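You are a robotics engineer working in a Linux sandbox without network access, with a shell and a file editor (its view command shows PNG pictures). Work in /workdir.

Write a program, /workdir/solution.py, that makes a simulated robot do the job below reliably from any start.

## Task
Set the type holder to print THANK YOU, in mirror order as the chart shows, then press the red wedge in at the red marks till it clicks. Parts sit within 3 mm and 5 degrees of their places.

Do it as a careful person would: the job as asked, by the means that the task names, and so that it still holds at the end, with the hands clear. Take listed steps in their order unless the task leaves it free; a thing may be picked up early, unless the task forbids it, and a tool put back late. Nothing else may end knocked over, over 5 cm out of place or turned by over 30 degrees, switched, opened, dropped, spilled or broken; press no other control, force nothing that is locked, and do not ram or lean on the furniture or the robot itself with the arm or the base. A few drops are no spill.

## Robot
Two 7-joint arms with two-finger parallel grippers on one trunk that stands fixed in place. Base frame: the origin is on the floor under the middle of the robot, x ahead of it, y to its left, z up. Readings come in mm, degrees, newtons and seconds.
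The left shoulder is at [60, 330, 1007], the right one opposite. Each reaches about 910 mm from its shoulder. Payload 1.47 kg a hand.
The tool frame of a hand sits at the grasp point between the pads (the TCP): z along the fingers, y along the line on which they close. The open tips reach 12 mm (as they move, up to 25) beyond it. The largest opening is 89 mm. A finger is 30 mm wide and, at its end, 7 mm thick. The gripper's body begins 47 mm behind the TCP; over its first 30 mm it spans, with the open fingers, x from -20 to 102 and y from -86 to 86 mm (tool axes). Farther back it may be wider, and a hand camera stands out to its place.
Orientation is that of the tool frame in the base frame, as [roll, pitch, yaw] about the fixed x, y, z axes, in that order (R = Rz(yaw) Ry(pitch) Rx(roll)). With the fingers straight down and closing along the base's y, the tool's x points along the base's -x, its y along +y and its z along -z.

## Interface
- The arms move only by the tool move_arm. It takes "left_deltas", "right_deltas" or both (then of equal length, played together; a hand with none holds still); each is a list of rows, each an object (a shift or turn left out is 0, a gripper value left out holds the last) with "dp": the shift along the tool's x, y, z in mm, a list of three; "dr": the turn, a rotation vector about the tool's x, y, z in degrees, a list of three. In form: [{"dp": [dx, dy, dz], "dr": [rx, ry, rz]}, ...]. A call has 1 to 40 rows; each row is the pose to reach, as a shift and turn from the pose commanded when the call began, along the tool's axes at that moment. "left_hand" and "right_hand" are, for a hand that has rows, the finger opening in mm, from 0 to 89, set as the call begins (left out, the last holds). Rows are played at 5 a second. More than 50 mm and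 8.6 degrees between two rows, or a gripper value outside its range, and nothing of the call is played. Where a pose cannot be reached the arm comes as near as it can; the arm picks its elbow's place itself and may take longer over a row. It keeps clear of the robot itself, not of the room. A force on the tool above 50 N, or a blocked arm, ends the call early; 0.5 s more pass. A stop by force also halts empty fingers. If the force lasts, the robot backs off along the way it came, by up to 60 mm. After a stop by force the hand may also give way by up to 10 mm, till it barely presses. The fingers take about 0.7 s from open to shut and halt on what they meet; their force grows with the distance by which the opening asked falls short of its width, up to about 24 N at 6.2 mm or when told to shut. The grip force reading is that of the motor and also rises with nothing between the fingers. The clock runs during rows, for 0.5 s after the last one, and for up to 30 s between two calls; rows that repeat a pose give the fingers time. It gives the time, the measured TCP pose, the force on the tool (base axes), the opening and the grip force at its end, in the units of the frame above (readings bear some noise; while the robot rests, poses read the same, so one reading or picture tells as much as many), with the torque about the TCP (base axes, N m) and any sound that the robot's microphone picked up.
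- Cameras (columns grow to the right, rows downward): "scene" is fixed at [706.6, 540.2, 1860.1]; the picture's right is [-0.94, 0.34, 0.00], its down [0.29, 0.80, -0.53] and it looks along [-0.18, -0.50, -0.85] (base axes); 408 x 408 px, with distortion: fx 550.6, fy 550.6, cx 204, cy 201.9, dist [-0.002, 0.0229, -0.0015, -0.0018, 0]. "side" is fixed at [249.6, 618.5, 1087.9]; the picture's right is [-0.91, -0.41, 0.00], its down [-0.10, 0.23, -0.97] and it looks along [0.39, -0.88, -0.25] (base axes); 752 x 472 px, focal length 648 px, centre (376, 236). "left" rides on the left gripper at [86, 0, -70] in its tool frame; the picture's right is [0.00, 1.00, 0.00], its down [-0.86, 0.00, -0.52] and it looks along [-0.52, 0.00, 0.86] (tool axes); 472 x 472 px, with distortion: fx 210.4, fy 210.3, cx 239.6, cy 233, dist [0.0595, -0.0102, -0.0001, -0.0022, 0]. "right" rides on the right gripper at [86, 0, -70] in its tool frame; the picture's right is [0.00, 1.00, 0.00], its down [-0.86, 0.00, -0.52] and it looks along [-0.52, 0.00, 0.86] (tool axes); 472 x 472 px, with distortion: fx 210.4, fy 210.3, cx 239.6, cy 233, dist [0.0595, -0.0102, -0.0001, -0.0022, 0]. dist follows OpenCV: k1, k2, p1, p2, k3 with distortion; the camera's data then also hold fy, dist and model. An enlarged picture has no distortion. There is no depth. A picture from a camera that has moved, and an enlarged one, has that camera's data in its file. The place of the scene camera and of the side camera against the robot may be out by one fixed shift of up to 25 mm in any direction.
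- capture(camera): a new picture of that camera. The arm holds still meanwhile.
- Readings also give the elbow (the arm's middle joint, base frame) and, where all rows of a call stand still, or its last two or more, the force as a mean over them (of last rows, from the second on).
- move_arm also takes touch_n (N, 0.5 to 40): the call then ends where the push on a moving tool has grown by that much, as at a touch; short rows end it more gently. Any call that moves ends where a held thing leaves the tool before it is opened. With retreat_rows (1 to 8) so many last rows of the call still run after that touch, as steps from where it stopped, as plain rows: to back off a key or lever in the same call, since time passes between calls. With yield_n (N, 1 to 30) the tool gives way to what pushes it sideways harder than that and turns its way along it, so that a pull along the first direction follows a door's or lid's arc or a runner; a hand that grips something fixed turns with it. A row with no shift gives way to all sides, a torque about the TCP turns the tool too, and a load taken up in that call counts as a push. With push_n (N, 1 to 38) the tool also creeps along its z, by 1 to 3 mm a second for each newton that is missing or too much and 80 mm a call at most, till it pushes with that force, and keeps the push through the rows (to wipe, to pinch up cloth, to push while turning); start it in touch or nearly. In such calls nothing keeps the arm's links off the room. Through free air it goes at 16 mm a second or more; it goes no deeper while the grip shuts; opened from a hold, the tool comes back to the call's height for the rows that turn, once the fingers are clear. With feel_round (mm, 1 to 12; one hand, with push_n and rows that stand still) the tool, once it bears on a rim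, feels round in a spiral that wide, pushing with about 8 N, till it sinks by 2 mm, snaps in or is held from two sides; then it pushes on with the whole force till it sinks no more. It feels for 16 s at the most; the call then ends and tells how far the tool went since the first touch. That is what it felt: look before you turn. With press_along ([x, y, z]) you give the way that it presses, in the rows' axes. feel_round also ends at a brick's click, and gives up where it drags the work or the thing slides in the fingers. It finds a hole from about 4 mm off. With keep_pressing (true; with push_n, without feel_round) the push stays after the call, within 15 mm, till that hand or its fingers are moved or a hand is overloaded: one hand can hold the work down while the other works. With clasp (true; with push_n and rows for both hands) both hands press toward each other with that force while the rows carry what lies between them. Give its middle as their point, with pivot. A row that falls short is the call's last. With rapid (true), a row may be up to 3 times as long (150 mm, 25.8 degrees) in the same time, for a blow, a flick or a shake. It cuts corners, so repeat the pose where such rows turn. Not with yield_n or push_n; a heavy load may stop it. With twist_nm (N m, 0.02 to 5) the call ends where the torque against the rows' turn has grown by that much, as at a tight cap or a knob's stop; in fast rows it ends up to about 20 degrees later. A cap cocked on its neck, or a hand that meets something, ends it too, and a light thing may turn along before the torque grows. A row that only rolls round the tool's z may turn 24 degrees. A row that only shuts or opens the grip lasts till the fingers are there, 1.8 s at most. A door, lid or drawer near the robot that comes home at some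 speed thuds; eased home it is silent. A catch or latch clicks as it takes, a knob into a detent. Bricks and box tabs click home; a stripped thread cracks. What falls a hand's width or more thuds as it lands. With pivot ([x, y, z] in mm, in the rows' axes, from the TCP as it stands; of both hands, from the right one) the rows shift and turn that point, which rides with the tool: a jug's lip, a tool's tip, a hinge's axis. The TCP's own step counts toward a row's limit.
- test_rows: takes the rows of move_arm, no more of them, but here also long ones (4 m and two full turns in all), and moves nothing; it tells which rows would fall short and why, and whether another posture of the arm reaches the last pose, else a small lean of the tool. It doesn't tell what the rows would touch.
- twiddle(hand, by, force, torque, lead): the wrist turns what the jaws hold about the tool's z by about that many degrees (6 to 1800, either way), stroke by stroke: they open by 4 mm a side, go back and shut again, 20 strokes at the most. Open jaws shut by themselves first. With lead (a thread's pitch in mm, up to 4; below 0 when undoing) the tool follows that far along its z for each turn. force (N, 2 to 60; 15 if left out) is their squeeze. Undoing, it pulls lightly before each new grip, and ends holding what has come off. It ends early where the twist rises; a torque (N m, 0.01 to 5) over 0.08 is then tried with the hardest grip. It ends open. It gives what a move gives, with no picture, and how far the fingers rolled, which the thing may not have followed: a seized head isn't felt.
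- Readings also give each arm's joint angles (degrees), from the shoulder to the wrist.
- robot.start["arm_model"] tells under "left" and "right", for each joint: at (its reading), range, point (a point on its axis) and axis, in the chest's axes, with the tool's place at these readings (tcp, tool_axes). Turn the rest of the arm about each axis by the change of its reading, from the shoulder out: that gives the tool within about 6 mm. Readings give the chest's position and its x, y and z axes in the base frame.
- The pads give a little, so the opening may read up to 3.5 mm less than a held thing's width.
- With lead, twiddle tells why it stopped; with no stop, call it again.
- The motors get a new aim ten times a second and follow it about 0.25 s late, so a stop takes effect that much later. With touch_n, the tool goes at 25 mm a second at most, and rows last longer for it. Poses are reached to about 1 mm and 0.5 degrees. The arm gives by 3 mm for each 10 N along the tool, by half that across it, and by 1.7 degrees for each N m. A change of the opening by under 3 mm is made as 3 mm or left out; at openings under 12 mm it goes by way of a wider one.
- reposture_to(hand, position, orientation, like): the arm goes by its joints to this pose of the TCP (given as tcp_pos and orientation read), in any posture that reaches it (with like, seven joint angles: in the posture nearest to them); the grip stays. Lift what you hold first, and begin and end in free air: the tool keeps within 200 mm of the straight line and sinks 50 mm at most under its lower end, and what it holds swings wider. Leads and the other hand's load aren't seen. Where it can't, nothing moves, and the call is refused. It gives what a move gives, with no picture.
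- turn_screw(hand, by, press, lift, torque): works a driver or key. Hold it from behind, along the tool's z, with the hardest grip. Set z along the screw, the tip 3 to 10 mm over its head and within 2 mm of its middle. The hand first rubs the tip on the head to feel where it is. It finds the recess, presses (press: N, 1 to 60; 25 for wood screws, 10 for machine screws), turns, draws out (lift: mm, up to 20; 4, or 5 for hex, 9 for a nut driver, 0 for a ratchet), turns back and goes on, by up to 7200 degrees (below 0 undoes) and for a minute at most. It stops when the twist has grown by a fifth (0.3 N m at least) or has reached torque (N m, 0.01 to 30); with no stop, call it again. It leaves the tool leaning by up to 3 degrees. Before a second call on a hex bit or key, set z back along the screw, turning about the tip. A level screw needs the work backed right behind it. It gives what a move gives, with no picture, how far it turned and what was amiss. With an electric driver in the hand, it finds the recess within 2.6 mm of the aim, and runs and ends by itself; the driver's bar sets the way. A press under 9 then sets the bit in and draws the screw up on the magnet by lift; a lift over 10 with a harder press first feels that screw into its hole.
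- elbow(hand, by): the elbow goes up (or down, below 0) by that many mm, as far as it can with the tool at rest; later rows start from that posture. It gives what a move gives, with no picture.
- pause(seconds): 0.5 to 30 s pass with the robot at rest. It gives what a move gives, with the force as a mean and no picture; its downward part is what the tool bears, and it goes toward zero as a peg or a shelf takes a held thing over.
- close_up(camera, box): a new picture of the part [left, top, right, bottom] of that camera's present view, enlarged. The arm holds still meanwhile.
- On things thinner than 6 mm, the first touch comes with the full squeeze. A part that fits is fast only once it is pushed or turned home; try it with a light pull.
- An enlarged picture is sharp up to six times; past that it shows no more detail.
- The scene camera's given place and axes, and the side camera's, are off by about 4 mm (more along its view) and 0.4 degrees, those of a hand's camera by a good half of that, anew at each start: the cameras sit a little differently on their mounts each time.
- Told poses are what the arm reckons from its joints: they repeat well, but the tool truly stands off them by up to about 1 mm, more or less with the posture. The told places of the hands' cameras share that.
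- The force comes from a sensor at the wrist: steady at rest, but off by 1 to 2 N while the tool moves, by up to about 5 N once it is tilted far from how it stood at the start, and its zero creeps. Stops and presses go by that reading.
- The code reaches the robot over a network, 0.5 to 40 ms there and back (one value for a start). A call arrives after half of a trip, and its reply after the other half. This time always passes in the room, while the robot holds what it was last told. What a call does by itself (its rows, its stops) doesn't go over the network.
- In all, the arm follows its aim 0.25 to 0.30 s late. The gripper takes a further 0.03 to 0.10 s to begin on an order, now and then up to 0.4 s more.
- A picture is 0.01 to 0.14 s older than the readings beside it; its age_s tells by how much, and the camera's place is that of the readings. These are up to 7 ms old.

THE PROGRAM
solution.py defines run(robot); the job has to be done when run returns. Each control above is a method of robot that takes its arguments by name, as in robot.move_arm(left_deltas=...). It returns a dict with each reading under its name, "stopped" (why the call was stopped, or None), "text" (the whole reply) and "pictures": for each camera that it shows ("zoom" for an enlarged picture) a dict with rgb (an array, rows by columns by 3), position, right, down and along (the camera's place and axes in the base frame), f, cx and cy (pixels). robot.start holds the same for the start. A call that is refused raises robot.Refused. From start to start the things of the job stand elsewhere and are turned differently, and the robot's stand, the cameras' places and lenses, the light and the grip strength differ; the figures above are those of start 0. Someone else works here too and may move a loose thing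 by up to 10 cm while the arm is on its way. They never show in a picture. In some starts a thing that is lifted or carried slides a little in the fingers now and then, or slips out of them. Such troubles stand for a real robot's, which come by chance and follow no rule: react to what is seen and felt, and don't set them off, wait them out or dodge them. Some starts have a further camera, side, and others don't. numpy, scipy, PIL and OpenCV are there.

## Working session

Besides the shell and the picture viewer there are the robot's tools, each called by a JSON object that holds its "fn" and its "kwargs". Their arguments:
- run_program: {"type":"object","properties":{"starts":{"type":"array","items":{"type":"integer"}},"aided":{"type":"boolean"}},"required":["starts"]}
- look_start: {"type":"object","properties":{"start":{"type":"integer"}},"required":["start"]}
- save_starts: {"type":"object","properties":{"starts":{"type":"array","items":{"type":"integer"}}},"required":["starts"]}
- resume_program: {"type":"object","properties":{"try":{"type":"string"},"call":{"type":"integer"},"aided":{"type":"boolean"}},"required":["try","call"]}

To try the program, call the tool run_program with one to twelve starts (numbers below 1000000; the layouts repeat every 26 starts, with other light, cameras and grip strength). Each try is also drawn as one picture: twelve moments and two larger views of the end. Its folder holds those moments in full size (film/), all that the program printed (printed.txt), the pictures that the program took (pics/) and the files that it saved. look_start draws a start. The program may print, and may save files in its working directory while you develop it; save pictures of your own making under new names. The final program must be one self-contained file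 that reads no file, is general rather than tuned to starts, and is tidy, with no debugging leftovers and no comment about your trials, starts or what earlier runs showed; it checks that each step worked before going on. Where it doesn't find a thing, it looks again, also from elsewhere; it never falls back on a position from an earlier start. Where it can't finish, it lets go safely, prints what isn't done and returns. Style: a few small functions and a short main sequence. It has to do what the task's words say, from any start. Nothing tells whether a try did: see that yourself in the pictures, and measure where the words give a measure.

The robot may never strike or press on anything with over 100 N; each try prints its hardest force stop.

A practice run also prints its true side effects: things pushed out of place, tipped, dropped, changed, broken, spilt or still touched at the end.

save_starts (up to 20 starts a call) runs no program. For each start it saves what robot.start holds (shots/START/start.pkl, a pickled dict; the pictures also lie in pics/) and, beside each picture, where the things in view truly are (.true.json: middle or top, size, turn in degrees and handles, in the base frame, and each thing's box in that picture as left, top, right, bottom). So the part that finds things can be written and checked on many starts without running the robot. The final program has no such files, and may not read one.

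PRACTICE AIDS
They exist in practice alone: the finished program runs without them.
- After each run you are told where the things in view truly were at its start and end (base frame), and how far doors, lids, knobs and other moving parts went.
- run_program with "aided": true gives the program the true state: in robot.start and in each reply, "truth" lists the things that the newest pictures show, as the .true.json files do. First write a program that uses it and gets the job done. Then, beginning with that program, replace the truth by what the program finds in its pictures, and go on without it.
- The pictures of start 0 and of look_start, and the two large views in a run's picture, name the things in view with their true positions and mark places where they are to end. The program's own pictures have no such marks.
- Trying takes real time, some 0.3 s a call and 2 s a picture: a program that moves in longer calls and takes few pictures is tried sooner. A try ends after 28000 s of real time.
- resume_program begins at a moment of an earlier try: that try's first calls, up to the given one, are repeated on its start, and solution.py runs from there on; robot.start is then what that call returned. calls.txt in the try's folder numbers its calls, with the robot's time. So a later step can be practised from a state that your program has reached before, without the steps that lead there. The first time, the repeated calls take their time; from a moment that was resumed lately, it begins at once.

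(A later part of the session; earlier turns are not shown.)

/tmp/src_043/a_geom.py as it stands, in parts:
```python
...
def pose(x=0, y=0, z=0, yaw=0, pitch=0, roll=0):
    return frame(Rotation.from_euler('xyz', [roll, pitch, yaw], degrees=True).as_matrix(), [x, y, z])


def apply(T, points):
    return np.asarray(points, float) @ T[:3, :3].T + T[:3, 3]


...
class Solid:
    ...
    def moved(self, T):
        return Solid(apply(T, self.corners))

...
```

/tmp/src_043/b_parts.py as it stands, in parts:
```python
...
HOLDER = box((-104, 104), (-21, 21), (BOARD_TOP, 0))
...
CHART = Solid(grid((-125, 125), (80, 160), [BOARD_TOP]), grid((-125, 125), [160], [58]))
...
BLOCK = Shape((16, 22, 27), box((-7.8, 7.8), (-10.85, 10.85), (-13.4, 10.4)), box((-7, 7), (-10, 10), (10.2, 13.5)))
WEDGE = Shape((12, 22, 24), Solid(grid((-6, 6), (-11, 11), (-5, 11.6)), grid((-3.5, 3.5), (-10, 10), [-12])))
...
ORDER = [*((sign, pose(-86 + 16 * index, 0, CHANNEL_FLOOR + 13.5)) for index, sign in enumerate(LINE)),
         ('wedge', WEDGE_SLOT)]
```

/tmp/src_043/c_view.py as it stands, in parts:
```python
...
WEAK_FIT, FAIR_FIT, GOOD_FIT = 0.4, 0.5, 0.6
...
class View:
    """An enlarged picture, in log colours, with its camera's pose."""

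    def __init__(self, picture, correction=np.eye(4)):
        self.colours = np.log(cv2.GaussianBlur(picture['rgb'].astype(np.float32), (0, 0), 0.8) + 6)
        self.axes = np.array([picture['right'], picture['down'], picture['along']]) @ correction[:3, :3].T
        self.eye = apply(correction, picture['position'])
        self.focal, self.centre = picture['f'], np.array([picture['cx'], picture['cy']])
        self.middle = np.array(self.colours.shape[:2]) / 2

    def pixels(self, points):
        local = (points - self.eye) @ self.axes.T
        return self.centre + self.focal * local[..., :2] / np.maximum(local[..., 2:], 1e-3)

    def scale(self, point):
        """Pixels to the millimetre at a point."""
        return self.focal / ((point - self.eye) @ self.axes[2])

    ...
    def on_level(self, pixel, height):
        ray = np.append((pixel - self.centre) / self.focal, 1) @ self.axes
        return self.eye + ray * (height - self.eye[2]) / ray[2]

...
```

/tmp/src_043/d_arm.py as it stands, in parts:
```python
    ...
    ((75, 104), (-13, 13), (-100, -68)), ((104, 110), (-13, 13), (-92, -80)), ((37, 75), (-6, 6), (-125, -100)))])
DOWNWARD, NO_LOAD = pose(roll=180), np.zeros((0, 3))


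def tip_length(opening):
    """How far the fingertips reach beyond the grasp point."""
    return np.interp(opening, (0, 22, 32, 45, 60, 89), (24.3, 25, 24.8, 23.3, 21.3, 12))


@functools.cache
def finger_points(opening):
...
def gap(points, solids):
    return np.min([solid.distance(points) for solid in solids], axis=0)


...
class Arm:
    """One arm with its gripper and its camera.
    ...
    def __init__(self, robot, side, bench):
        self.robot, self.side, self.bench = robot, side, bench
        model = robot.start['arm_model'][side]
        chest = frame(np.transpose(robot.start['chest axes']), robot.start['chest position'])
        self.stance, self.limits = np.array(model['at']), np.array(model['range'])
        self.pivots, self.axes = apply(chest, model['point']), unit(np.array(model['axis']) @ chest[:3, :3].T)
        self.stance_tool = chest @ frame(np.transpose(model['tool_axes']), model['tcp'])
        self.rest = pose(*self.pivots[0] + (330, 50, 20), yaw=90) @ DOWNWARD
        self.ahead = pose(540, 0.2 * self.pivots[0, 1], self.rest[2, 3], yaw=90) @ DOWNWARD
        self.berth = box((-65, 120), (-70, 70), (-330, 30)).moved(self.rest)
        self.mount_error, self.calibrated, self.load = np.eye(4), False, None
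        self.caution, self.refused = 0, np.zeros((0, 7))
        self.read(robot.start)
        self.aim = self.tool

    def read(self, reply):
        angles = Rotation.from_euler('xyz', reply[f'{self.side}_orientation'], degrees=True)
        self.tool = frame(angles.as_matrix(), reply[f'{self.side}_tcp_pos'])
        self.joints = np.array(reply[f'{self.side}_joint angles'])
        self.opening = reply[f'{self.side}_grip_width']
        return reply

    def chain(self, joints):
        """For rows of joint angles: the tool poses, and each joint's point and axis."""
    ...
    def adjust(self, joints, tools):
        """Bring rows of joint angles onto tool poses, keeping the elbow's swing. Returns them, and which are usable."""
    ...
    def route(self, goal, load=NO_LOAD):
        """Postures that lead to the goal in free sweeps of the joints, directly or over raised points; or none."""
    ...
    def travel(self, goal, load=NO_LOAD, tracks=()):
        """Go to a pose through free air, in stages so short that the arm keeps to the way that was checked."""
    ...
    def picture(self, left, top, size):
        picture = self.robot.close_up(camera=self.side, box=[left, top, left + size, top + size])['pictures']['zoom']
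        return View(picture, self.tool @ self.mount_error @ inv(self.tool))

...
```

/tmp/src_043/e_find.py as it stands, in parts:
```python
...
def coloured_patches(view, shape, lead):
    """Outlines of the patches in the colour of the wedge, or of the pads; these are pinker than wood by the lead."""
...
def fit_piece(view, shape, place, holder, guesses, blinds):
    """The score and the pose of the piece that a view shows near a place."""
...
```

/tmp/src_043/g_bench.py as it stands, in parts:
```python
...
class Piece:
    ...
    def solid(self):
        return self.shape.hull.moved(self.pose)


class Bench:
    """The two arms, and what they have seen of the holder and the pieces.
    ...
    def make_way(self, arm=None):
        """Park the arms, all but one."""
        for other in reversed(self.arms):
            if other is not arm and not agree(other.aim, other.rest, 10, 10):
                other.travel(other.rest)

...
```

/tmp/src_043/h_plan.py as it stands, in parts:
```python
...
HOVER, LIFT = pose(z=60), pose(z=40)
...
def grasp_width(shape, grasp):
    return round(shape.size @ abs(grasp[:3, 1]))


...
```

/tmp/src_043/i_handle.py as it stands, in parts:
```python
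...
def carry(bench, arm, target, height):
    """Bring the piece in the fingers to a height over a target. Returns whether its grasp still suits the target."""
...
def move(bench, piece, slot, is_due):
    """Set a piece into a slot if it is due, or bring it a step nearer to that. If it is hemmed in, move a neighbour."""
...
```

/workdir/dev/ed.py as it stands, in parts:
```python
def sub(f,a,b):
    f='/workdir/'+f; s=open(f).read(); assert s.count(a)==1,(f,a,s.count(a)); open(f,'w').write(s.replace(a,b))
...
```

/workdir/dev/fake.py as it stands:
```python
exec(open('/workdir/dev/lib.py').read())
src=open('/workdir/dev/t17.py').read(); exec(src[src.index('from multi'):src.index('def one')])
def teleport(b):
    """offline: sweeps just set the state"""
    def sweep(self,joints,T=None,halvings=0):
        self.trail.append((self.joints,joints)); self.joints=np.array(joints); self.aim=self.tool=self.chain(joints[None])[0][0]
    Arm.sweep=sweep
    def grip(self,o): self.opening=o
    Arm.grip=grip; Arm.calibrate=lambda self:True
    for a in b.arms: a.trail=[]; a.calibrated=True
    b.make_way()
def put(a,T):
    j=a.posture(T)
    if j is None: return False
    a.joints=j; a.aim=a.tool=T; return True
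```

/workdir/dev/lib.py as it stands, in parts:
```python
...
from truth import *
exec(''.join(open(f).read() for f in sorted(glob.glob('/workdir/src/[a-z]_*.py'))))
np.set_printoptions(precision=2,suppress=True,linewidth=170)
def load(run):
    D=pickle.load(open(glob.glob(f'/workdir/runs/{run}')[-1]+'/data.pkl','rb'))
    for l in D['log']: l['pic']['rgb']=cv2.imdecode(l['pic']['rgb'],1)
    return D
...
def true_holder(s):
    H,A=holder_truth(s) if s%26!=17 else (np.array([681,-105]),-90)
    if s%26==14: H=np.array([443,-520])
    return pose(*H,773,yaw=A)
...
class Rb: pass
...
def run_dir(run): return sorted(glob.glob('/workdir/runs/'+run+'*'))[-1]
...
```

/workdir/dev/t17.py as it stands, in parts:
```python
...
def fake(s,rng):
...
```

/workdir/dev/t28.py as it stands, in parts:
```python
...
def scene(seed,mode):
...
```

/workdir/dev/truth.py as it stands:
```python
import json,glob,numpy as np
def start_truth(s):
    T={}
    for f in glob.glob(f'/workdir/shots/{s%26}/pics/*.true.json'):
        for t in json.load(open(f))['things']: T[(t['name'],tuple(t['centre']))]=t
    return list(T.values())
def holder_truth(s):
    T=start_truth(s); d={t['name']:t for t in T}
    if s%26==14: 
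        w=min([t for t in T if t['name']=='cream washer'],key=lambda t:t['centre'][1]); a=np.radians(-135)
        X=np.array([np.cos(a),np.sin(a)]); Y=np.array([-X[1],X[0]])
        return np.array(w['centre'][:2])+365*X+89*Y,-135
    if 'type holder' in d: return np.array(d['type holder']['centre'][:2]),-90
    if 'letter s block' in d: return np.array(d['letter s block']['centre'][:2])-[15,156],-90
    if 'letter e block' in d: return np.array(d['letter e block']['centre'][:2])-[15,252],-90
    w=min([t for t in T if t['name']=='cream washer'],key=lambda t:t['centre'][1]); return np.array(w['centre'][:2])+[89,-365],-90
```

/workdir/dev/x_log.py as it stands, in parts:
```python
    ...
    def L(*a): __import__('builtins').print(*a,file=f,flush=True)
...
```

```bash
cd /workdir; export OMP_NUM_THREADS=1; ls runs/044_start70247 | head -20; cat > dev/sw.py <<'E'
# sw.py RUN a b : the sweeps between two calls, in the holder's frame
exec(open('/workdir/dev/lib.py').read())
r=Rb(); r.start=pickle.load(open(run_dir(sys.argv[1])+'/start.pkl','rb')); s=int(run_dir(sys.argv[1]).split('start')[1]); r.start['pictures']=pickle.load(open('/workdir/shots/0/start.pkl','rb'))['pictures']; b=Bench(r); H=inv(true_holder(s))
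for s in pickle.load(open(run_dir(sys.argv[1])+'/sweeps.pkl','rb')):
    if int(sys.argv[2])<=s[0]<=int(sys.argv[3]):
        a=b.arms[s[1]=='left']; T=H@a.chain(np.array([s[4]]))[0][0]; print(s[0],s[1][0],np.round(s[4]).astype(int),apply(T,(0,0,22)).round().astype(int),T[:3,2].round(1),round(s[5],1),(s[6] or '')[:40])
E
python3 dev/sw.py 044_start70247 572 625; cat dev/t56.py | head -60; cat dev/slips.py
```

```text
calls.txt
film
film.png
log.txt
pics
printed.txt
rec.pkl
solution.py
start.pkl
sweeps.pkl
573 r [ 10   4   2 135 -18  16  27] [ 74 -97  95] [ 0.   0.4 -0.9] 1.9 
574 r [ 10  19  -9 117   2  42 -19] [167 -96  37] [ 0.  0. -1.] 1.6 
575 r [ 11  34 -20  99  21  67 -64] [ 189 -111   11] [-0.2 -0.3 -1. ] 1.7 
576 r [  11   48  -30   80   40   93 -110] [ 161 -108   17] [-0.4 -0.4 -0.8] 1.6 
577 r [  11   63  -40   62   59  118 -156] [ 108 -111   43] [-0.6 -0.5 -0.6] 1.6 
587 r [  15   55  -39   76   59  102 -122] [116 -88  25] [-0.6 -0.3 -0.7] 1.8 
588 r [ 16  45 -36  89  59  85 -85] [123 -68  26] [-0.6 -0.1 -0.8] 1.4 
589 r [ 22  39 -38 100  64  71 -49] [134 -49  27] [-0.6  0.1 -0.8] 1.5 
590 r [ 29  35 -42 108  72  57 -12] [145 -34  28] [-0.5  0.2 -0.8] 1.5 
591 r [ 34  32 -42 114  78  42  27] [154 -20  29] [-0.4  0.4 -0.8] 1.5 
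592 r [ 39  32 -40 116  85  26  68] [158  -8  29] [-0.2  0.5 -0.8] 1.5 
593 r [ 44  36 -39 114  85  12 116] [160   9  31] [ 0.   0.6 -0.8] 1.9 
594 r [ 41  39 -36 112  92  11 111] [160   9  11] [-0.   0.6 -0.8] 0.9 
602 r [ 22  38 -23  95  45  44 106] [100  22  27] [-0.3  0.2 -0.9] 1.5 
603 r [-4 40  0 76 27 68 74] [130  20  88] [-0.4  0.  -0.9] 1.4 
608 r [ 11  45 -20  76  29  68 120] [146  17  45] [-0.2 -0.  -1. ] 1.8 
609 r [ 27  49 -39  75  31  67 166] [159  28  51] [-0.  0. -1.] 1.6 
617 r [ 24  48 -31  75  26  65 132] [142  23  33] [-0. -0. -1.] 1.6 
618 r [ 22  46 -26  77  22  64  97] [129  15  35] [-0. -0. -1.] 1.4 
619 r [ 18  42 -19  80  16  62  63] [118   5  39] [-0. -0. -1.] 1.5 
620 r [ 16  40 -14  82  11  62  27] [113  -3  40] [-0. -0. -1.] 1.4 
621 r [ 14  38 -12  84   9  60 -10] [110  -6  43] [-0. -0. -1.] 1.5 
622 r [  9  38  -4  85   3  59 -46] [107  -5  44] [-0. -0. -1.] 1.4 
623 r [  5  37   2  86  -1  57 -82] [100   0  46] [-0.  0. -1.] 1.5 
# drops: does move() get the piece into its slot (hands faked)
src=open('/workdir/dev/t28.py').read(); exec(src[:src.index('def one')])
def one(seed):
    b,p,slot,s=scene(seed,MODE); H=inv(b.holder); A=H@p.pose; t0=time.time(); G=globals()
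    out=[f'{seed} L{s} {p.sign} {A[:2,3].round()} y{yaw_of(A):.0f} up{A[2,:3].round().astype(int)}']
    def pick(b,a,q,g):
        b.make_way(a); a.opening=grasp_width(q.shape,g)+9; a.travel(HOVER@q.pose@g); b.pieces.remove(q); a.opening-=9; put(a,LIFT@q.pose@g); a.load=q,g; out.append(q.sign[:2])
    def down(b,a,T,h=20): carry(b,a,T,h); put(a,HOVER@T@a.load[1]); a.load=None
    G.update(pick_up=pick,put_down=down,insert=lambda b,a,sh,sl:down(b,a,b.holder@sl,40),glide_freely=lambda *a:0,grasp_seen=lambda a,s,g:g)
    b.confirm=lambda *a:None; b.holds=lambda *a:True
    for k in range(6):
        try: move(b,p,H@slot,True)
        except Trouble as e: out.append('NO '+str(e)[:30]); break
        if p in b.line: break
    else: out.append('NOEND')
    return ' '.join(' '.join(out).split())+f' t{time.time()-t0:.0f}',p in b.line,any(x!=p.sign[:2] for x in out[1:])
if __name__=='__main__':
    MODE=sys.argv[1]; S=eval(sys.argv[2]); ok=0
    for r in Pool(2).imap(one,S):
        ok+=r[1]
        if r[2] or not r[1] or len(S)<10: print(r[0],flush=True)
    print(ok,len(S))
import glob,re,numpy as np,sys
np.set_printoptions(precision=0,suppress=True,linewidth=170)
def nums(l): return list(map(float,re.findall(r'-?\d+\.?\d*',l)))
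R=[]
for f in sorted(glob.glob('/workdir/runs/0[2-9]*/log.txt')):
    L=open(f).read().split('\n'); plan=None
    for i,l in enumerate(L):
        if ' PLAN ' in l: plan=l
        if '!! work_on' in l and ('left the tool' in l or 'slipped out' in l):
            prev=[k for k in L[max(0,i-6):i] if ' gl ' in k][-1]; ing='left the tool' in prev
            nxt=next((k for k in L[i:i+8] if ' gl ' in k),None); nxt=prev if ing else nxt
            p=next((k for k in L[i:] if ' PLAN ' in k or 'NOPLAN' in k),None)
            sign=plan.split()[2]; g=lambda k:np.array(nums(k[k.index('['):])[:5])
            sv=sum(k.startswith('SURVEY') for k in L[i:L.index(p) if p else None])
            a=g(nxt); b=g(p) if p else np.full(5,np.nan); s=g(plan); t=g(plan.split('->')[1])
            print(f[14:-8],l.split()[0],sign[:5],'glide' if ing else 'sweep',s[:2],t[:2],'at',a[:2],'t',round(a[4]),'->',p.split()[2][:5] if p else None,b[:3],'t',b[4],'d %.0f'%np.hypot(*(a-b)[:2]),'sv',sv)
```

View /workdir/runs/043_start70247/film.png

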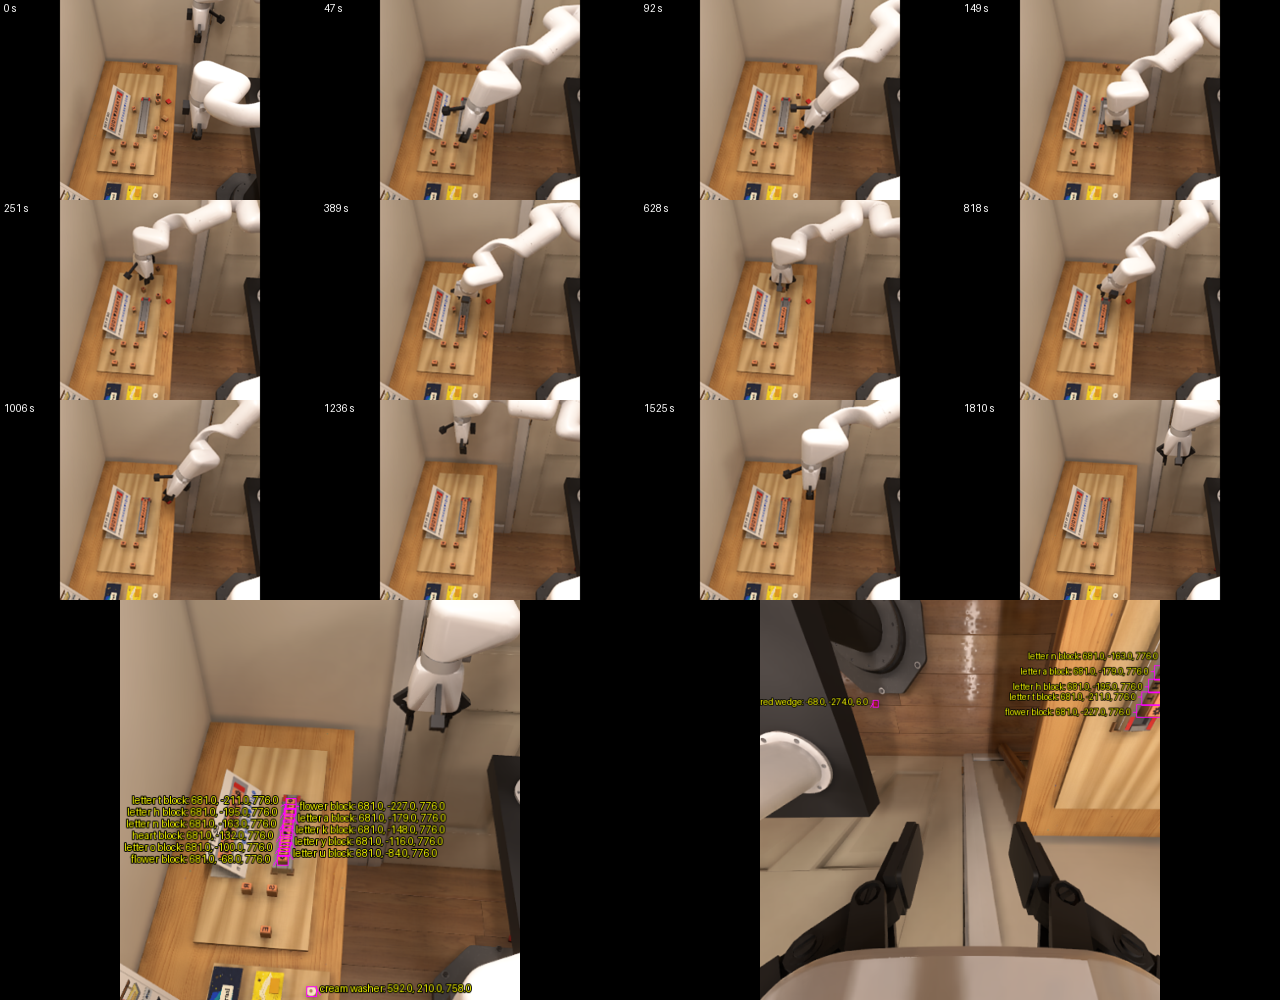

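```bash
cd /workdir; export OMP_NUM_THREADS=1; python3 dev/slips.py | cut -c1-150; cat dev/t53.py; cat dev/t28.py | head -50
```

```text
023_start27 320 A sweep [-84. -48.] [-160.  -50.] at [-150.  -46.] t 0 -> A [-145.  -49.  -11.] t 0.0 d 6 sv 0
023_start27 429 flowe sweep [254.  38.] [74.  0.] at [241. -46.] t 0 -> flowe [198. -32. -11.] t 0.0 d 45 sv 0
023_start27 507 wedge sweep [167. -46.] [88.  0.] at [ 88. -70.] t 0 -> wedge [132.  -6. -12.] t 0.0 d 78 sv 0
023_start32 234 None glide [198. -99.] [200. -50.] at [ 199. -117.] t 55 -> None [198. -98. -25.] t 90.0 d 19 sv 0
023_start32 323 None sweep [-302.   81.] [-160.  -50.] at [-203.  -17.] t 5 -> None [-224.  -97.  -25.] t 90.0 d 83 sv 0
024_start37 418 flowe sweep [231.  83.] [74.  0.] at [ 74. -70.] t 0 -> flowe [189.  68. -11.] t 0.0 d 179 sv 0
024_start38 140 U sweep [180. -40.] [-70.   0.] at [-62.  -1.] t 0 -> None [306.  -9. -25.] t 90.0 d 368 sv 0
024_start42 511 wedge sweep [  79. -125.] [160. -50.] at [137. -51.] t 34 -> wedge [140. -50. -18.] t 90.0 d 3 sv 0
025_start46 444 flowe sweep [ 277. -108.] [74.  0.] at [124. -17.] t 2 -> None [136. -34. -16.] t 90.0 d 21 sv 0
025_start49 62 flowe glide [ -7. -68.] [-86.  -0.] at [ -7. -68.] t 0 -> flowe [ -7. -68. -11.] t 0.0 d 0 sv 0
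025_start50 414 wedge sweep [228. -22.] [230. -50.] at [229. -50.] t 0 -> wedge [232. -51. -18.] t 90.0 d 3 sv 0
025_start51 212 None sweep [-169. -103.] [-160.  -50.] at [-160. -120.] t 0 -> None [ -92. -152.  -21.] t 79.0 d 75 sv 3
031_start66 428 H sweep [256. 119.] [42.  0.] at [210. 101.] t 0 -> H [230. 105. -11.] t 0.0 d 21 sv 0
032_start44 555 A sweep [-102.  -61.] [26.  0.] at [-96. -49.] t 0 -> None [-109.  -49.  -16.] t 90.0 d 13 sv 0
032_start50 387 heart sweep [160. -50.] [-22.   0.] at [112. -35.] t 1 -> None [137. -39. -16.] t 90.0 d 25 sv 0
032_start50 614 K sweep [-196.  -13.] [-6.  0.] at [-125.  -51.] t 0 -> K [-144.  -45.  -11.] t 0.0 d 20 sv 0
032_start52 361 None sweep [-177.  -43.] [-160.  -50.] at [-191.  -44.] t 42 -> None [-141.  -12.  -16.] t 90.0 d 59 sv 0
034_start29 960 None glide [-246.  -49.] [-250.  -50.] at [-239.  -51.] t 36 -> None [-197.  -50.  -16.] t 90.0 d 43 sv 0
034_start36 575 None sweep [220.   8.] [220.  10.] at [222.   8.] t 1 -> None [225.   6. -13.] t 90.0 d 3 sv 0
034_start36 659 Y sweep [-165.  -50.] [-38.   0.] at [-42. -49.] t 0 -> Y [-60. -48. -11.] t 0.0 d 18 sv 0
035_start300 212 heart sweep [217. -31.] [-22.   0.] at [125. -27.] t 0 -> heart [140. -20. -11.] t 0.0 d 17 sv 0
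035_start303 519 T sweep [-234. -114.] [58.  0.] at [-170.  -80.] t 0 -> T [-188.  -92.  -20.] t 0.0 d 22 sv 0
035_start304 463 H sweep [222.  -1.] [42.  0.] at [164.   1.] t 0 -> None [156.   5. -16.] t 90.0 d 9 sv 0
035_start304 617 flowe sweep [232.  49.] [74.  0.] at [210.  36.] t 0 -> flowe [224.  47. -11.] t 0.0 d 18 sv 0
035_start305 541 wedge sweep [232. -50.] [230. -50.] at [210. -49.] t 53 -> wedge [ 174. -128.  -27.] t 90.0 d 87 sv 0
035_start307 382 N glide [325. -40.] [250. -50.] at [250. -57.] t 21 -> N [244. -43. -11.] t 0.0 d 15 sv 0
036_start300 601 T sweep [-74. -96.] [58.  0.] at [ 64. -49.] t 0 -> T [ 50. -48. -11.] t 0.0 d 14 sv 0
037_start314 419 N glide [249. -49.] [10.  0.] at [249. -38.] t 0 -> N [249. -50. -11.] t 0.0 d 12 sv 0
037_start314 698 wedge glide [157. -51.] [88.  0.] at [169. -51.] t 0 -> wedge [159. -55. -11.] t 6.2 d 11 sv 0
037_start317 516 None sweep [-107. -109.] [-160.  -50.] at [-172.  -61.] t 42 -> None [-174.  -11.  -10.] t 0.0 d 50 sv 0
037_start318 101 flowe glide [230. -28.] [-86.   0.] at [230. -29.] t 0 -> flowe [230. -29. -11.] t 0.0 d 0 sv 0
037_start319 236 O glide [189. -49.] [-54.   0.] at [200. -49.] t 0 -> O [190. -48. -11.] t 0.0 d 10 sv 0
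037_start321 175 Y sweep [-245. -105.] [-38.   0.] at [-182.  -54.] t 0 -> Y [-173.  -47.  -11.] t 0.0 d 11 sv 0
037_start322 289 K sweep [-36. -54.] [-6.  0.] at [-21. -56.] t 0 -> None [-28. -36.  -8.] t 32.5 d 20 sv 0
037_start322 699 wedge sweep [161. -49.] [160. -50.] at [136. -51.] t 47 -> None [nan nan nan] t nan d nan sv 24
039_start322 192 Y glide [159.  20.] [-38.   0.] at [159.  10.] t 0 -> Y [160.  19. -11.] t 0.0 d 9 sv 0
039_start322 453 H sweep [315. -75.] [250.  20.] at [263.   5.] t 21 -> None [268. -39. -16.] t 90.0 d 44 sv 0
039_start328 632 flowe sweep [239.  32.] [74.  0.] at [207.  24.] t 0 -> flowe [227.  29. -11.] t 0.0 d 21 sv 0
039_start329 504 H sweep [166. -47.] [42.  0.] at [150. -36.] t 0 -> H [158. -45. -11.] t 0.0 d 12 sv 0
039_start330 319 K sweep [-235. -109.] [-6.  0.] at [-246.  -50.] t 0 -> None [-249. -108.  -22.] t 90.0 d 58 sv 0
039_start330 383 K sweep [160.  20.] [-6.  0.] at [10.  1.] t 0 -> None [19. -1.  6.] t 67.1 d 10 sv 0
039_start330 513 A sweep [-101.  -61.] [26.  0.] at [-90. -51.] t 0 -> None [-111.  -53.  -16.] t 90.0 d 20 sv 0
039_start331 260 K sweep [-218.   -4.] [-6. -0.] at [  10. -118.] t 0 -> None [ 58. -50. -16.] t 90.0 d 83 sv 0
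041_start338 199 Y sweep [-182. -104.] [-38.  -0.] at [-29. -48.] t 0 -> Y [-42. -46. -11.] t 0.0 d 14 sv 0
041_start338 282 heart sweep [302. -24.] [-22.   0.] at [23. -5.] t 16 -> None [37. -2.  5.] t 65.7 d 15 sv 0
041_start338 548 None sweep [ 282. -105.] [240.  20.] at [  -1. -132.] t 0 -> None [ -42. -120.  -25.] t 90.0 d 42 sv 0
041_start338 636 None sweep [-222.  -93.] [160.  20.] at [ -5. -64.] t 46 -> None [  82. -121.  -25.] t 90.0 d 104 sv 0
041_start340 538 T sweep [ -33. -110.] [58.  0.] at [ 40. -31.] t 0 -> T [ 15. -47. -11.] t 0.0 d 30 sv 0
042_start348 71 flowe sweep [199.  90.] [-86.   0.] at [-5. 26.] t 0 -> None [ 15.  36. -13.] t 90.0 d 22 sv 0
042_start348 167 None sweep [  93. -100.] [220.  20.] at [196.  19.] t 53 -> None [160.  21. -13.] t 90.0 d 35 sv 0
042_start351 522 T sweep [-234. -112.] [58. -0.] at [ 66. -48.] t 0 -> T [ 57. -45. -11.] t 0.0 d 10 sv 0
042_start352 254 Y glide [-140. -102.] [-38.   0.] at [-144.  -92.] t 0 -> Y [-140. -101.  -20.] t 0.0 d 9 sv 0
# tipping moves: risk that a slip ends on the floor
src=open('/workdir/dev/t28.py').read(); exec(src[:src.index('def one')])
def glide_freely(*a,**k): pass
def grasp_seen(a,s,g): return g
def cases(seed):
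    if seed<1000:
        for k in range(50):
            b,p,slot,s=scene(seed*50+k,'drop')
            if not p.upright: return b,p,slot
    b=fake(seed%26,np.random.default_rng(seed)); teleport(b); P=[p for p in b.pieces if not p.upright]
    p=P[(seed-1000)//26%len(P)]
    for sign,slot in ORDER:
        if sign==p.sign: return b,p,b.holder@slot
        for q in [q for q in b.pieces if q.sign==sign and q not in b.line and q is not p][:1]: q.pose=b.holder@slot; b.line.append(q)
def one(seed):
    b,p,slot=cases(seed); H=inv(b.holder); txt=f'{seed} {p.sign[:2]} {(H@p.pose)[:2,3].round().astype(int)}'; risk=0; t0=time.time(); T=None; secs=0
    for k in range(5):
        plan=plan_move(b,p,slot,True)
        if not plan: txt+=' NOPLAN'; break
        a,g,T=plan
        b.make_way(a); a.opening=grasp_width(p.shape,g); b.pieces.remove(p); put(a,LIFT@p.pose@g); a.load=p,g; a.trail=[]
        a.route=lambda *x,a=a:(used.append(1),Arm.route(a,*x))[1]; used=[]
        try: carry(b,a,T,40 if T is slot else 20)
        except Trouble as e: txt+=' NOWAY'; break
        del a.route; a.load=None; r=0
        for x,y in a.trail:
            P=H@a.chain(np.linspace(x,y,12))[0]@inv(g); c=P[:,:3,3]; dt=0.8+max(norm(c[-1]-c[0])/150,abs(x-y).max()/45)
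            tilt=np.degrees(np.arccos(abs(P[:,2,:3]).max(1).clip(0,1))); hgt=c[:,2]+15
            sg=6+0.15*hgt+(tilt/20).clip(0,1)*(16+0.1*hgt); r+=dt*np.mean(0.4*np.exp(-(c[:,1]+146).clip(0)/sg)); secs+=dt
        risk+=r; txt+=f" {a.side[0]}{(H@T)[:2,3].round().astype(int)}{'' if T[2,2]>.9 else '_'}{'R'*len(used)} {r:.2f}"
        put(a,HOVER@T@g); p.pose=T; b.pieces.append(p)
        if T is slot: break
    return txt+f' t{time.time()-t0:.0f}',risk,k+1,T is slot and 'NO' not in txt,secs
if __name__=='__main__':
    S=[*range(int(sys.argv[1])),*range(1000,1000+int(sys.argv[2]))]; R=list(Pool(2).imap(one,S))
    for r in sorted(R,key=lambda r:-r[1]-9*(not r[3]))[:8]: print(' '.join(r[0].split()))
    print('risk %.3f moves %.2f ok %d/%d routes %d secs %.1f'%(np.mean([r[1] for r in R]),np.mean([r[2] for r in R]),sum(r[3] for r in R),len(R),sum('R ' in r[0] for r in R),np.mean([r[4] for r in R])),'cpu max',max(int(r[0].split('t')[-1]) for r in R))
exec(open('/workdir/dev/fake.py').read())
def scene(seed,mode):
    rng=np.random.default_rng(seed); s=seed%26
    b=fake(s,rng); teleport(b); order=ORDER; k=rng.integers(12)
    for i,(sign,slot) in enumerate(order[:k+1]):
        P=[p for p in b.pieces if p.sign==sign and p not in b.line]
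        if not P:
            P=[Piece(WEDGE if sign=='wedge' else BLOCK,b.holder@pose(0,-50))]; P[0].sign=sign; P[0].known=True; b.pieces+=P
        p=P[0]
        if i<k: p.pose=b.holder@slot; b.line.append(p)
    home=apply(inv(b.holder),p.place); old=inv(b.holder)@p.pose
    for _ in range(1000):
        if mode=='drop':
            u=rng.uniform(); c=(1-u)*home[:2]+u*slot[:2,3]+rng.normal(0,25,2)
            R=pose(yaw=rng.uniform(0,360))@[pose(),pose(pitch=90),pose(pitch=90),pose(roll=90),pose(roll=180)][rng.integers(5)]
        else:
            a=rng.uniform(0,6.283); c=home[:2]+rng.uniform(30,100)*np.array([np.cos(a),np.sin(a)])
            R=pose(yaw=rng.uniform(0,360))@frame(old[:3,:3],0)
        if not(-310<c[0]<350 and -135<c[1]<240): continue
        d=BOARD.distance(np.array([*c,-28])); 
        if abs(c[0])<280 and -75<c[1]<165: lv=BOARD_TOP
        else: lv=TABLE_TOP
        T=b.holder@pose(*c,lv-apply(R,p.shape.hull.corners)[:,2].min()+0.01)@R
        pts=apply(T,p.shape.points); pts=pts[pts[:,2]>b.holder[2,3]+lv+3]
        if gap(pts,b.solids(without=p)).min()>(0.5 if mode=='drop' else 2.5): break
    p.pose=T
    return b,p,b.holder@slot,s
def one(seed):
    b,p,slot,s=scene(seed,MODE); H=inv(b.holder); A=H@p.pose; t0=time.time()
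    txt=f'{seed} L{s} {p.sign} {A[:2,3].round()} y{yaw_of(A):.0f} up{A[2,:3].round().astype(int)}'
    b.confirm=lambda *a:None
    try: b.inspect(p)
    except Trouble as e: txt+=' NOLOOK'
    for k in range(6):
        plan=plan_move(b,p,slot,True)
        if not plan: txt+=f' NOPLAN{k} near %.0f'%gap(p.place+(0,0,0),[q.solid() for q in b.pieces if q is not p]); break
        a,g,T=plan
        try:
            b.make_way(a); a.opening=grasp_width(p.shape,g)+9; a.travel(HOVER@p.pose@g); b.pieces.remove(p); a.opening-=9
            if not put(a,LIFT@p.pose@g): txt+=' NOLIFT'
            h=40 if T is slot else 20; W=tracks(b,LIFT@p.pose,T,h); ld=apply(inv(g),p.shape.points)
            k0=next((i for i,w in enumerate(W) if a.escort(pose(z=h)@T@g,ld,w)),-1); txt+=f' [{a.side[0]}{(H@T)[:2,3].round().astype(int)} {k0}/{len(W)}]'
            a.travel(pose(z=h)@T@g,ld,W)
        except Trouble as e: txt+=' NOWAY '+str(e)[:20]; break
        put(a,HOVER@T@g); p.pose=T; b.pieces.append(p)
        if T is slot: break
    else: txt+=' NOEND'
    return txt+f' n{k+1} t{time.time()-t0:.0f}'
if __name__=='__main__':
    MODE=sys.argv[1]
```

```bash
cd /workdir; cat dev/fake.py; cat dev/smoke.py; cat dev/ed.py; cat dev/x_stress.py | head -60; ls dev | tr '\n' ' '
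```

```text
exec(open('/workdir/dev/lib.py').read())
src=open('/workdir/dev/t17.py').read(); exec(src[src.index('from multi'):src.index('def one')])
def teleport(b):
    """offline: sweeps just set the state"""
    def sweep(self,joints,T=None,halvings=0):
        self.trail.append((self.joints,joints)); self.joints=np.array(joints); self.aim=self.tool=self.chain(joints[None])[0][0]
    Arm.sweep=sweep
    def grip(self,o): self.opening=o
    Arm.grip=grip; Arm.calibrate=lambda self:True
    for a in b.arms: a.trail=[]; a.calibrated=True
    b.make_way()
def put(a,T):
    j=a.posture(T)
    if j is None: return False
    a.joints=j; a.aim=a.tool=T; return True
# runs solution.py against a stub that follows orders and always shows one picture
import pickle,runpy,os,json,cv2,numpy as np
os.makedirs('/tmp/smoke',exist_ok=True); os.chdir('/tmp/smoke')
class R:
    class Refused(Exception): pass
    def __init__(s): s.start=pickle.load(open('/workdir/shots/35/start.pkl','rb')); s.r=dict(s.start,stopped=None); s.n=0
    def close_up(s,camera,box):
        f='/workdir/runs/021_start35/pics/001_zoom'; p=json.load(open(f+'.json')); p['rgb']=cv2.imread(f+'.png')[...,::-1].copy(); s.n+=1
        if s.n>6: raise KeyboardInterrupt
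        return dict(pictures={'zoom':p})
    def reposture_to(s,hand,position,orientation,like):
        s.r=dict(s.r,**{hand+'_tcp_pos':position,hand+'_orientation':orientation,hand+'_joint angles':like}); return s.r
    def move_arm(s,**k): return s.r
    pause=move_arm
try: runpy.run_path('/workdir/solution.py')['run'](R())
except KeyboardInterrupt: print('smoke ok')
def sub(f,a,b):
    f='/workdir/'+f; s=open(f).read(); assert s.count(a)==1,(f,a,s.count(a)); open(f,'w').write(s.replace(a,b))
def between(f,a,b,new):
    f='/workdir/'+f; s=open(f).read(); i=s.index(a); j=s.index(b,i+1) if b else len(s); open(f,'w').write(s[:i]+new+s[j:])


# ---- dev only: lets go of the load now and then, to exercise the recovery
def stress(L,S,hf):
    rng=np.random.default_rng(int(abs(S.get('seed',0))+Arm.__dict__.get('x',0)) or None); g=Arm.sweep
    def sweep(a,joints,*x):
        g(a,joints,*x)
        if a.load and a.opening>5 and rng.uniform()<0.11:
            L(S['n'],'DROP',a.load[0].sign,hf(a.tool@inv(a.load[1]))); a.grip(a.opening+8); a.grip(0); raise Trouble('dropped on purpose')
    Arm.sweep=sweep
base.py build.sh c1.py c2.py c3.py c4.py c5.py cal1.pkl cal1.py ctx.sh e1.py e2.py e3.py e4.py e5.py ed.py f1.py fake.py keep.py kin.py lay.py lib.py m.py mont.py o1.py plan1.py show.py showcal.py slips.py smoke.py sum.py summ.py sw.py t1.py t10.pkl t10.py t11.py t12.py t13.py t14.py t15.py t16.py t17.py t18.py t19.py t2.py t20.py t21.py t22.py t23.py t24.py t25.py t26.py t27.py t28.py t29.py t3.py t30.py t31.py t32.py t33.py t34.py t35.py t36.py t37.py t38.py t39.py t4.py t40.py t41.py t42.py t43.py t5.py t50.py t51.py t52.py t53.py t54.py t55.py t56.py t57.py t58.py t59.py t6.py t7.py t8.py t9.py truth.py util.py why.py x_collect.py x_flip.py x_log.py x_probe.py x_probe2.py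 x_probe3.py x_shake.py x_stress.py 
```

```bash
cd /workdir; export OMP_NUM_THREADS=1; sed -n 1,30p dev/t17.py; cp -r src /tmp/src_044
python3 - <<'E'
exec(open('/workdir/dev/ed.py').read())
sub('src/c_view.py','''    """An enlarged picture, in log colours, with its camera's pose."""

    def __init__(self, picture, correction=np.eye(4)):
        self.colours = np.log(cv2.GaussianBlur(picture['rgb'].astype(np.float32), (0, 0), 0.8) + 6)
''','''    """An enlarged picture with its camera's pose, in log colours from which the camera's cast is taken off."""

    def __init__(self, picture, correction=np.eye(4), cast=0):
        self.colours = np.log(cv2.GaussianBlur(picture['rgb'].astype(np.float32), (0, 0), 0.8) + 6) - cast
''')
sub('src/d_arm.py','''DOWNWARD, NO_LOAD = pose(roll=180), np.zeros((0, 3))

''','''DOWNWARD, NO_LOAD = pose(roll=180), np.zeros((0, 3))


def colour_cast(picture):
    """The cast of a hand's camera, told from the warm grey of the gripper's body at the foot of its picture."""
    body = np.median(View(picture).colours[-22:, 150:330], axis=(0, 1))
    return np.float32(body - body[1] - (0.14, 0, -0.17))

''')
sub('src/d_arm.py','''        self.caution, self.refused = 0, np.zeros((0, 7))
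''','''        self.caution, self.refused, self.cast = 0, np.zeros((0, 7)), colour_cast(robot.start['pictures'][side])
''')
sub('src/d_arm.py','''self.tool @ self.mount_error @ inv(self.tool))''','''self.tool @ self.mount_error @ inv(self.tool), self.cast)''')
E
cat > dev/c6.py <<'E'
# end to end check of fit_piece/read_block on recorded close-ups, with and without the cast taken off, under added casts
exec(open('/workdir/dev/lib.py').read())
from multiprocessing import Pool
out=pickle.load(open('/tmp/shots.pkl','rb'))
def pic(f,gain):
    p=json.load(open(f[:-4]+'.json')); p['rgb']=(cv2.imread(f)[...,::-1]*np.array(gain)).clip(0,255).astype(np.uint8); return p
def one(a):
    key,i,gain=a; r,L=out[key]; f,w,T,cam,sc=L[i]; H=true_holder(key[0]); res=[]
    for cast in (0,colour_cast(pic(f"{r}/pics/000_{'right' if key[1]=='r' else 'left'}.png",gain))):
        v=View(pic(f,gain),cast=cast); v.axes,v.eye,v.focal,v.centre=cam; sh=WEDGE if w else BLOCK
        def seen(sh,lead): return any(cv2.contourArea(p)>12*v.scale(T[:3,3])**2 and norm(v.on_level(p.mean((0,1)),T[2,3]+5)-T[:3,3])<18 for p in coloured_patches(v,sh,lead))
        s,F=fit_piece(v,sh,T[:3,3]+(2,-2,3),H,[],[]); ok=s>FAIR_FIT and norm((F-T)[:2,3])<3
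        res.append((seen(sh,0.14),seen(sh,0.09) or seen(sh,0.14),not w and seen(WEDGE,0.14),ok,s))
    return res
if __name__=='__main__':
    rng=np.random.default_rng(0); keys=[k for k in out if k[0]!=104050 and len(out[k][1])>8]; N=int(sys.argv[1])
    cases=[(k,rng.integers(len(out[k][1]))) for k in [keys[j] for j in rng.integers(len(keys),size=N)]]
    print('seen seen_low as_wedge fit score')
    for gain in eval(sys.argv[2]):
        R=np.array(Pool(2).map(one,[(k,i,gain) for k,i in cases]),float); print(gain,'raw',R[:,0].mean(0).round(3).tolist(),'balanced',R[:,1].mean(0).round(3).tolist(),flush=True)
E
time python3 dev/c6.py 150 "[(1,1,1),(1.4,1,0.8),(0.72,1,1.25),(1,1.25,1),(1.1,0.8,1.1)]"
```

```text
exec(open('/workdir/dev/lib.py').read())
from multiprocessing import Pool
class Rb: pass
def fake(s,rng):
    r=Rb(); r.start=pickle.load(open(f'/workdir/shots/{s}/start.pkl','rb')); b=Bench(r); H=true_holder(s); b.furnish(H); seen=set()
    for t in start_truth(s):
        n=t['name']
        if 'block' not in n and 'wedge' not in n: continue
        n=n.replace('letter ','').replace(' block','').replace('red ',''); n=n.upper() if len(n)==1 else n
        if n in 'SRE': continue
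        lo,hi=t['foot_top_z']; h=hi-lo
        if n=='wedge': R=pose(yaw=rng.uniform(0,360))@pose(pitch=90); z=lo+6
        elif t['tilt']==0: R=pose(yaw=t['yaw']); z=lo+13.5
        elif h<18: R=pose(yaw=rng.uniform(0,360))@pose(pitch=90); z=lo+7.8
        elif h<24: R=pose(yaw=rng.uniform(0,360))@pose(roll=90); z=lo+10.85
        else: R=pose(yaw=rng.uniform(0,360))@pose(pitch=90); z=lo+7.8
        p=Piece(WEDGE if n=='wedge' else BLOCK,pose(*t['centre'][:2],z)@R); p.sign=n; p.known=True; b.pieces.append(p)
    for n,x,y in (('S',-156,15),('R',-156,70),('E',-252,15)):
        p=Piece(BLOCK,H@pose(x,y,BOARD_TOP+13.5)); p.sign=n; b.pieces.append(p)
    return b
def one(s):
    b=fake(s,np.random.default_rng(s+SEED)); out=[]; t0=time.time()
    for sign,slot in [*zip(LINE,SLOTS),('wedge',WEDGE_SLOT)]:
        slot=b.holder@slot; P=[p for p in b.pieces if p.sign==sign and p not in b.line]
        if not P: out.append(sign+'?'); continue
        p=min(P,key=lambda p:norm(p.place-slot[:3,3])); txt=''
        for k in range(5):
            try: a,g,T=plan_move(b,p,slot)
            except Trouble: txt+=' FAIL'; T=slot; p.pose=T; break
            ln=lambda T:int(round(np.degrees(np.arccos(np.clip(-(T@g)[2,2],-1,1)))))
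seen seen_low as_wedge fit score
(1, 1, 1) raw [0.973, 0.98, 0.0, 0.993, 0.741] balanced [0.973, 0.98, 0.0, 0.993, 0.74]
(1.4, 1, 0.8) raw [0.96, 0.973, 0.52, 0.367, 0.429] balanced [0.967, 0.98, 0.0, 0.847, 0.656]
(0.72, 1, 1.25) raw [0.187, 0.227, 0.0, 0.193, 0.148] balanced [0.973, 0.98, 0.0, 0.993, 0.739]
(1, 1.25, 1) raw [0.14, 0.14, 0.0, 0.14, 0.104] balanced [0.973, 0.98, 0.0, 0.993, 0.738]
(1.1, 0.8, 1.1) raw [0.327, 0.327, 0.813, 0.047, 0.167] balanced [0.973, 0.973, 0.0, 0.987, 0.731]
real	3m8.176s
user	5m59.253s
sys	0m4.716s
```

```bash
cd /workdir; export OMP_NUM_THREADS=1
cat > dev/t60.py <<'E'
# whole layouts with faked hands: risk that a slip ends on the floor, seconds of carrying
import os
SRC=os.environ.get('SRC','/workdir/src')
exec(open('/workdir/dev/fake.py').read())
exec(''.join(open(f).read() for f in sorted(glob.glob(SRC+'/[a-z]_*.py'))))
src=open('/workdir/dev/t28.py').read(); exec(src[src.index('def scene'):src.index('def one')])
def one(seed):
    G=globals(); t0=time.time(); R=dict(flat=0,tilt=0,secs=0,moves=0,near=0,routes=0,fail=0); worst=(0,'')
    if seed<1000: b=fake(seed%26,np.random.default_rng(seed)); teleport(b); todo=None
    else:
        for k in range(50):
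            b,p,slot,s=scene(seed*50+k,'drop')
            if not p.upright: break
        todo=[(p,inv(b.holder)@slot)]
    H=inv(b.holder)
    def pick(b,a,q,g):
        b.make_way(a); a.opening=grasp_width(q.shape,g)+9; a.travel(HOVER@q.pose@g); b.pieces.remove(q); a.opening-=9
        j,_=a.adjust([a.joints],LIFT@q.pose@g); a.joints=j[0]; a.aim=a.tool=LIFT@q.pose@g; a.load=q,g
    def down(b,a,T,h=20):
        nonlocal worst
        a.trail=[]; q,g=a.load; used=[]; a.route=lambda *x:(used.append(1),Arm.route(a,*x))[1]
        try: carry(b,a,T,h)
        finally: del a.route
        r=0; things=[x.solid() for x in b.pieces]+[HOLDER.moved(b.holder),CHART.moved(b.holder)]
        for x,y in a.trail:
            W=a.chain(np.linspace(x,y,12))[0]@inv(g); P=H@W; c=P[:,:3,3]; dt=0.8+max(norm(c[-1]-c[0])/150,abs(x-y).max()/45)
            tilt=(np.degrees(np.arccos(abs(P[:,2,:3]).max(1).clip(0,1)))/20).clip(0,1); hgt=c[:,2]+15
            sg=6+0.15*hgt+tilt*(15+0.4*hgt); e=dt*0.4*np.exp(-(c[:,1]+146).clip(0)/sg); r+=e.mean()
            R['flat']+=(e*(tilt<.3)).mean(); R['tilt']+=(e*(tilt>=.3)).mean(); R['secs']+=dt
            w=W[:,:3,3].copy(); w[:,2]=b.holder[2,3]-10; R['near']+=dt*np.mean(gap(w,things)<20)
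        R['moves']+=1; R['routes']+=len(used); worst=max(worst,(round(r,2),f"{q.sign[:2]} {(H@q.pose)[:2,3].round()}->{a.side[0]}{(H@T)[:2,3].round()}{'R'*len(used)}"))
        j,_=a.adjust([a.joints],HOVER@T@g); a.joints=j[0]; a.aim=a.tool=HOVER@T@g; a.load=None
    G.update(pick_up=pick,put_down=down,insert=lambda b,a,sh,sl:down(b,a,b.holder@sl,40),glide_freely=lambda *a:0,grasp_seen=lambda a,s,g:g)
    b.confirm=lambda *a:None; b.holds=lambda *a:True; b.inspect=lambda p:None
    for item in todo or ORDER:
        sign,slot=item; P=[p for p in b.pieces if (p is sign or p.sign==sign) and p not in b.line]; b.tried=[]
        if not P: continue
        p=min(P,key=lambda p:norm(p.place-(b.holder@slot)[:3,3]))
        for k in range(6):
            try: move(b,p,slot,True)
            except Trouble as e:
                R['fail']+=1; worst=(9,f'{p.sign} {e}')
                for a in b.arms: a.load=None
                if p not in b.pieces: b.pieces.append(p)
            if p in b.line: break
        else: p.pose=b.holder@slot; b.line.append(p)
    R['cpu']=time.time()-t0
    return seed,R,worst
if __name__=='__main__':
    for S in eval(sys.argv[1]):
        out=list(Pool(2).imap(one,S))
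        print({k:round(float(np.mean([r[1][k] for r in out])),3) for k in out[0][1]})
        print('  ',[(r[0],*map(str,r[2])) for r in sorted(out,key=lambda r:-r[2][0])[:4]],flush=True)
E
sed -i 's/__main__/__main__/' dev/t60.py; time SRC=/tmp/src_044 timeout 570 python3 dev/t60.py "[range(2),range(1000,1004)]"
```

```text
{'flat': 0.05, 'tilt': 0.092, 'secs': 105.863, 'moves': 18.0, 'near': 29.278, 'routes': 0.0, 'fail': 0.0, 'cpu': 96.561}
   [(0, '0.07', 'T [-223.  -92.]->r[-160.  -50.]'), (1, '0.07', 'we [ 145. -135.]->r[160.  20.]')]
{'flat': 0.002, 'tilt': 0.586, 'secs': 24.825, 'moves': 2.75, 'near': 8.521, 'routes': 0.25, 'fail': 0.0, 'cpu': 26.266}
   [(1002, '2.07', 'O [160.  20.]->r[160.  20.]R'), (1001, '0.12', 'T [-24. -70.]->r[210.  20.]'), (1003, '0.11', 'fl [ 74. -75.]->r[160.  20.]'), (1000, '0.03', 'Y [-220.   80.]->r[220.  20.]')]
real	3m20.977s
user	4m56.121s
sys	0m0.544s
```

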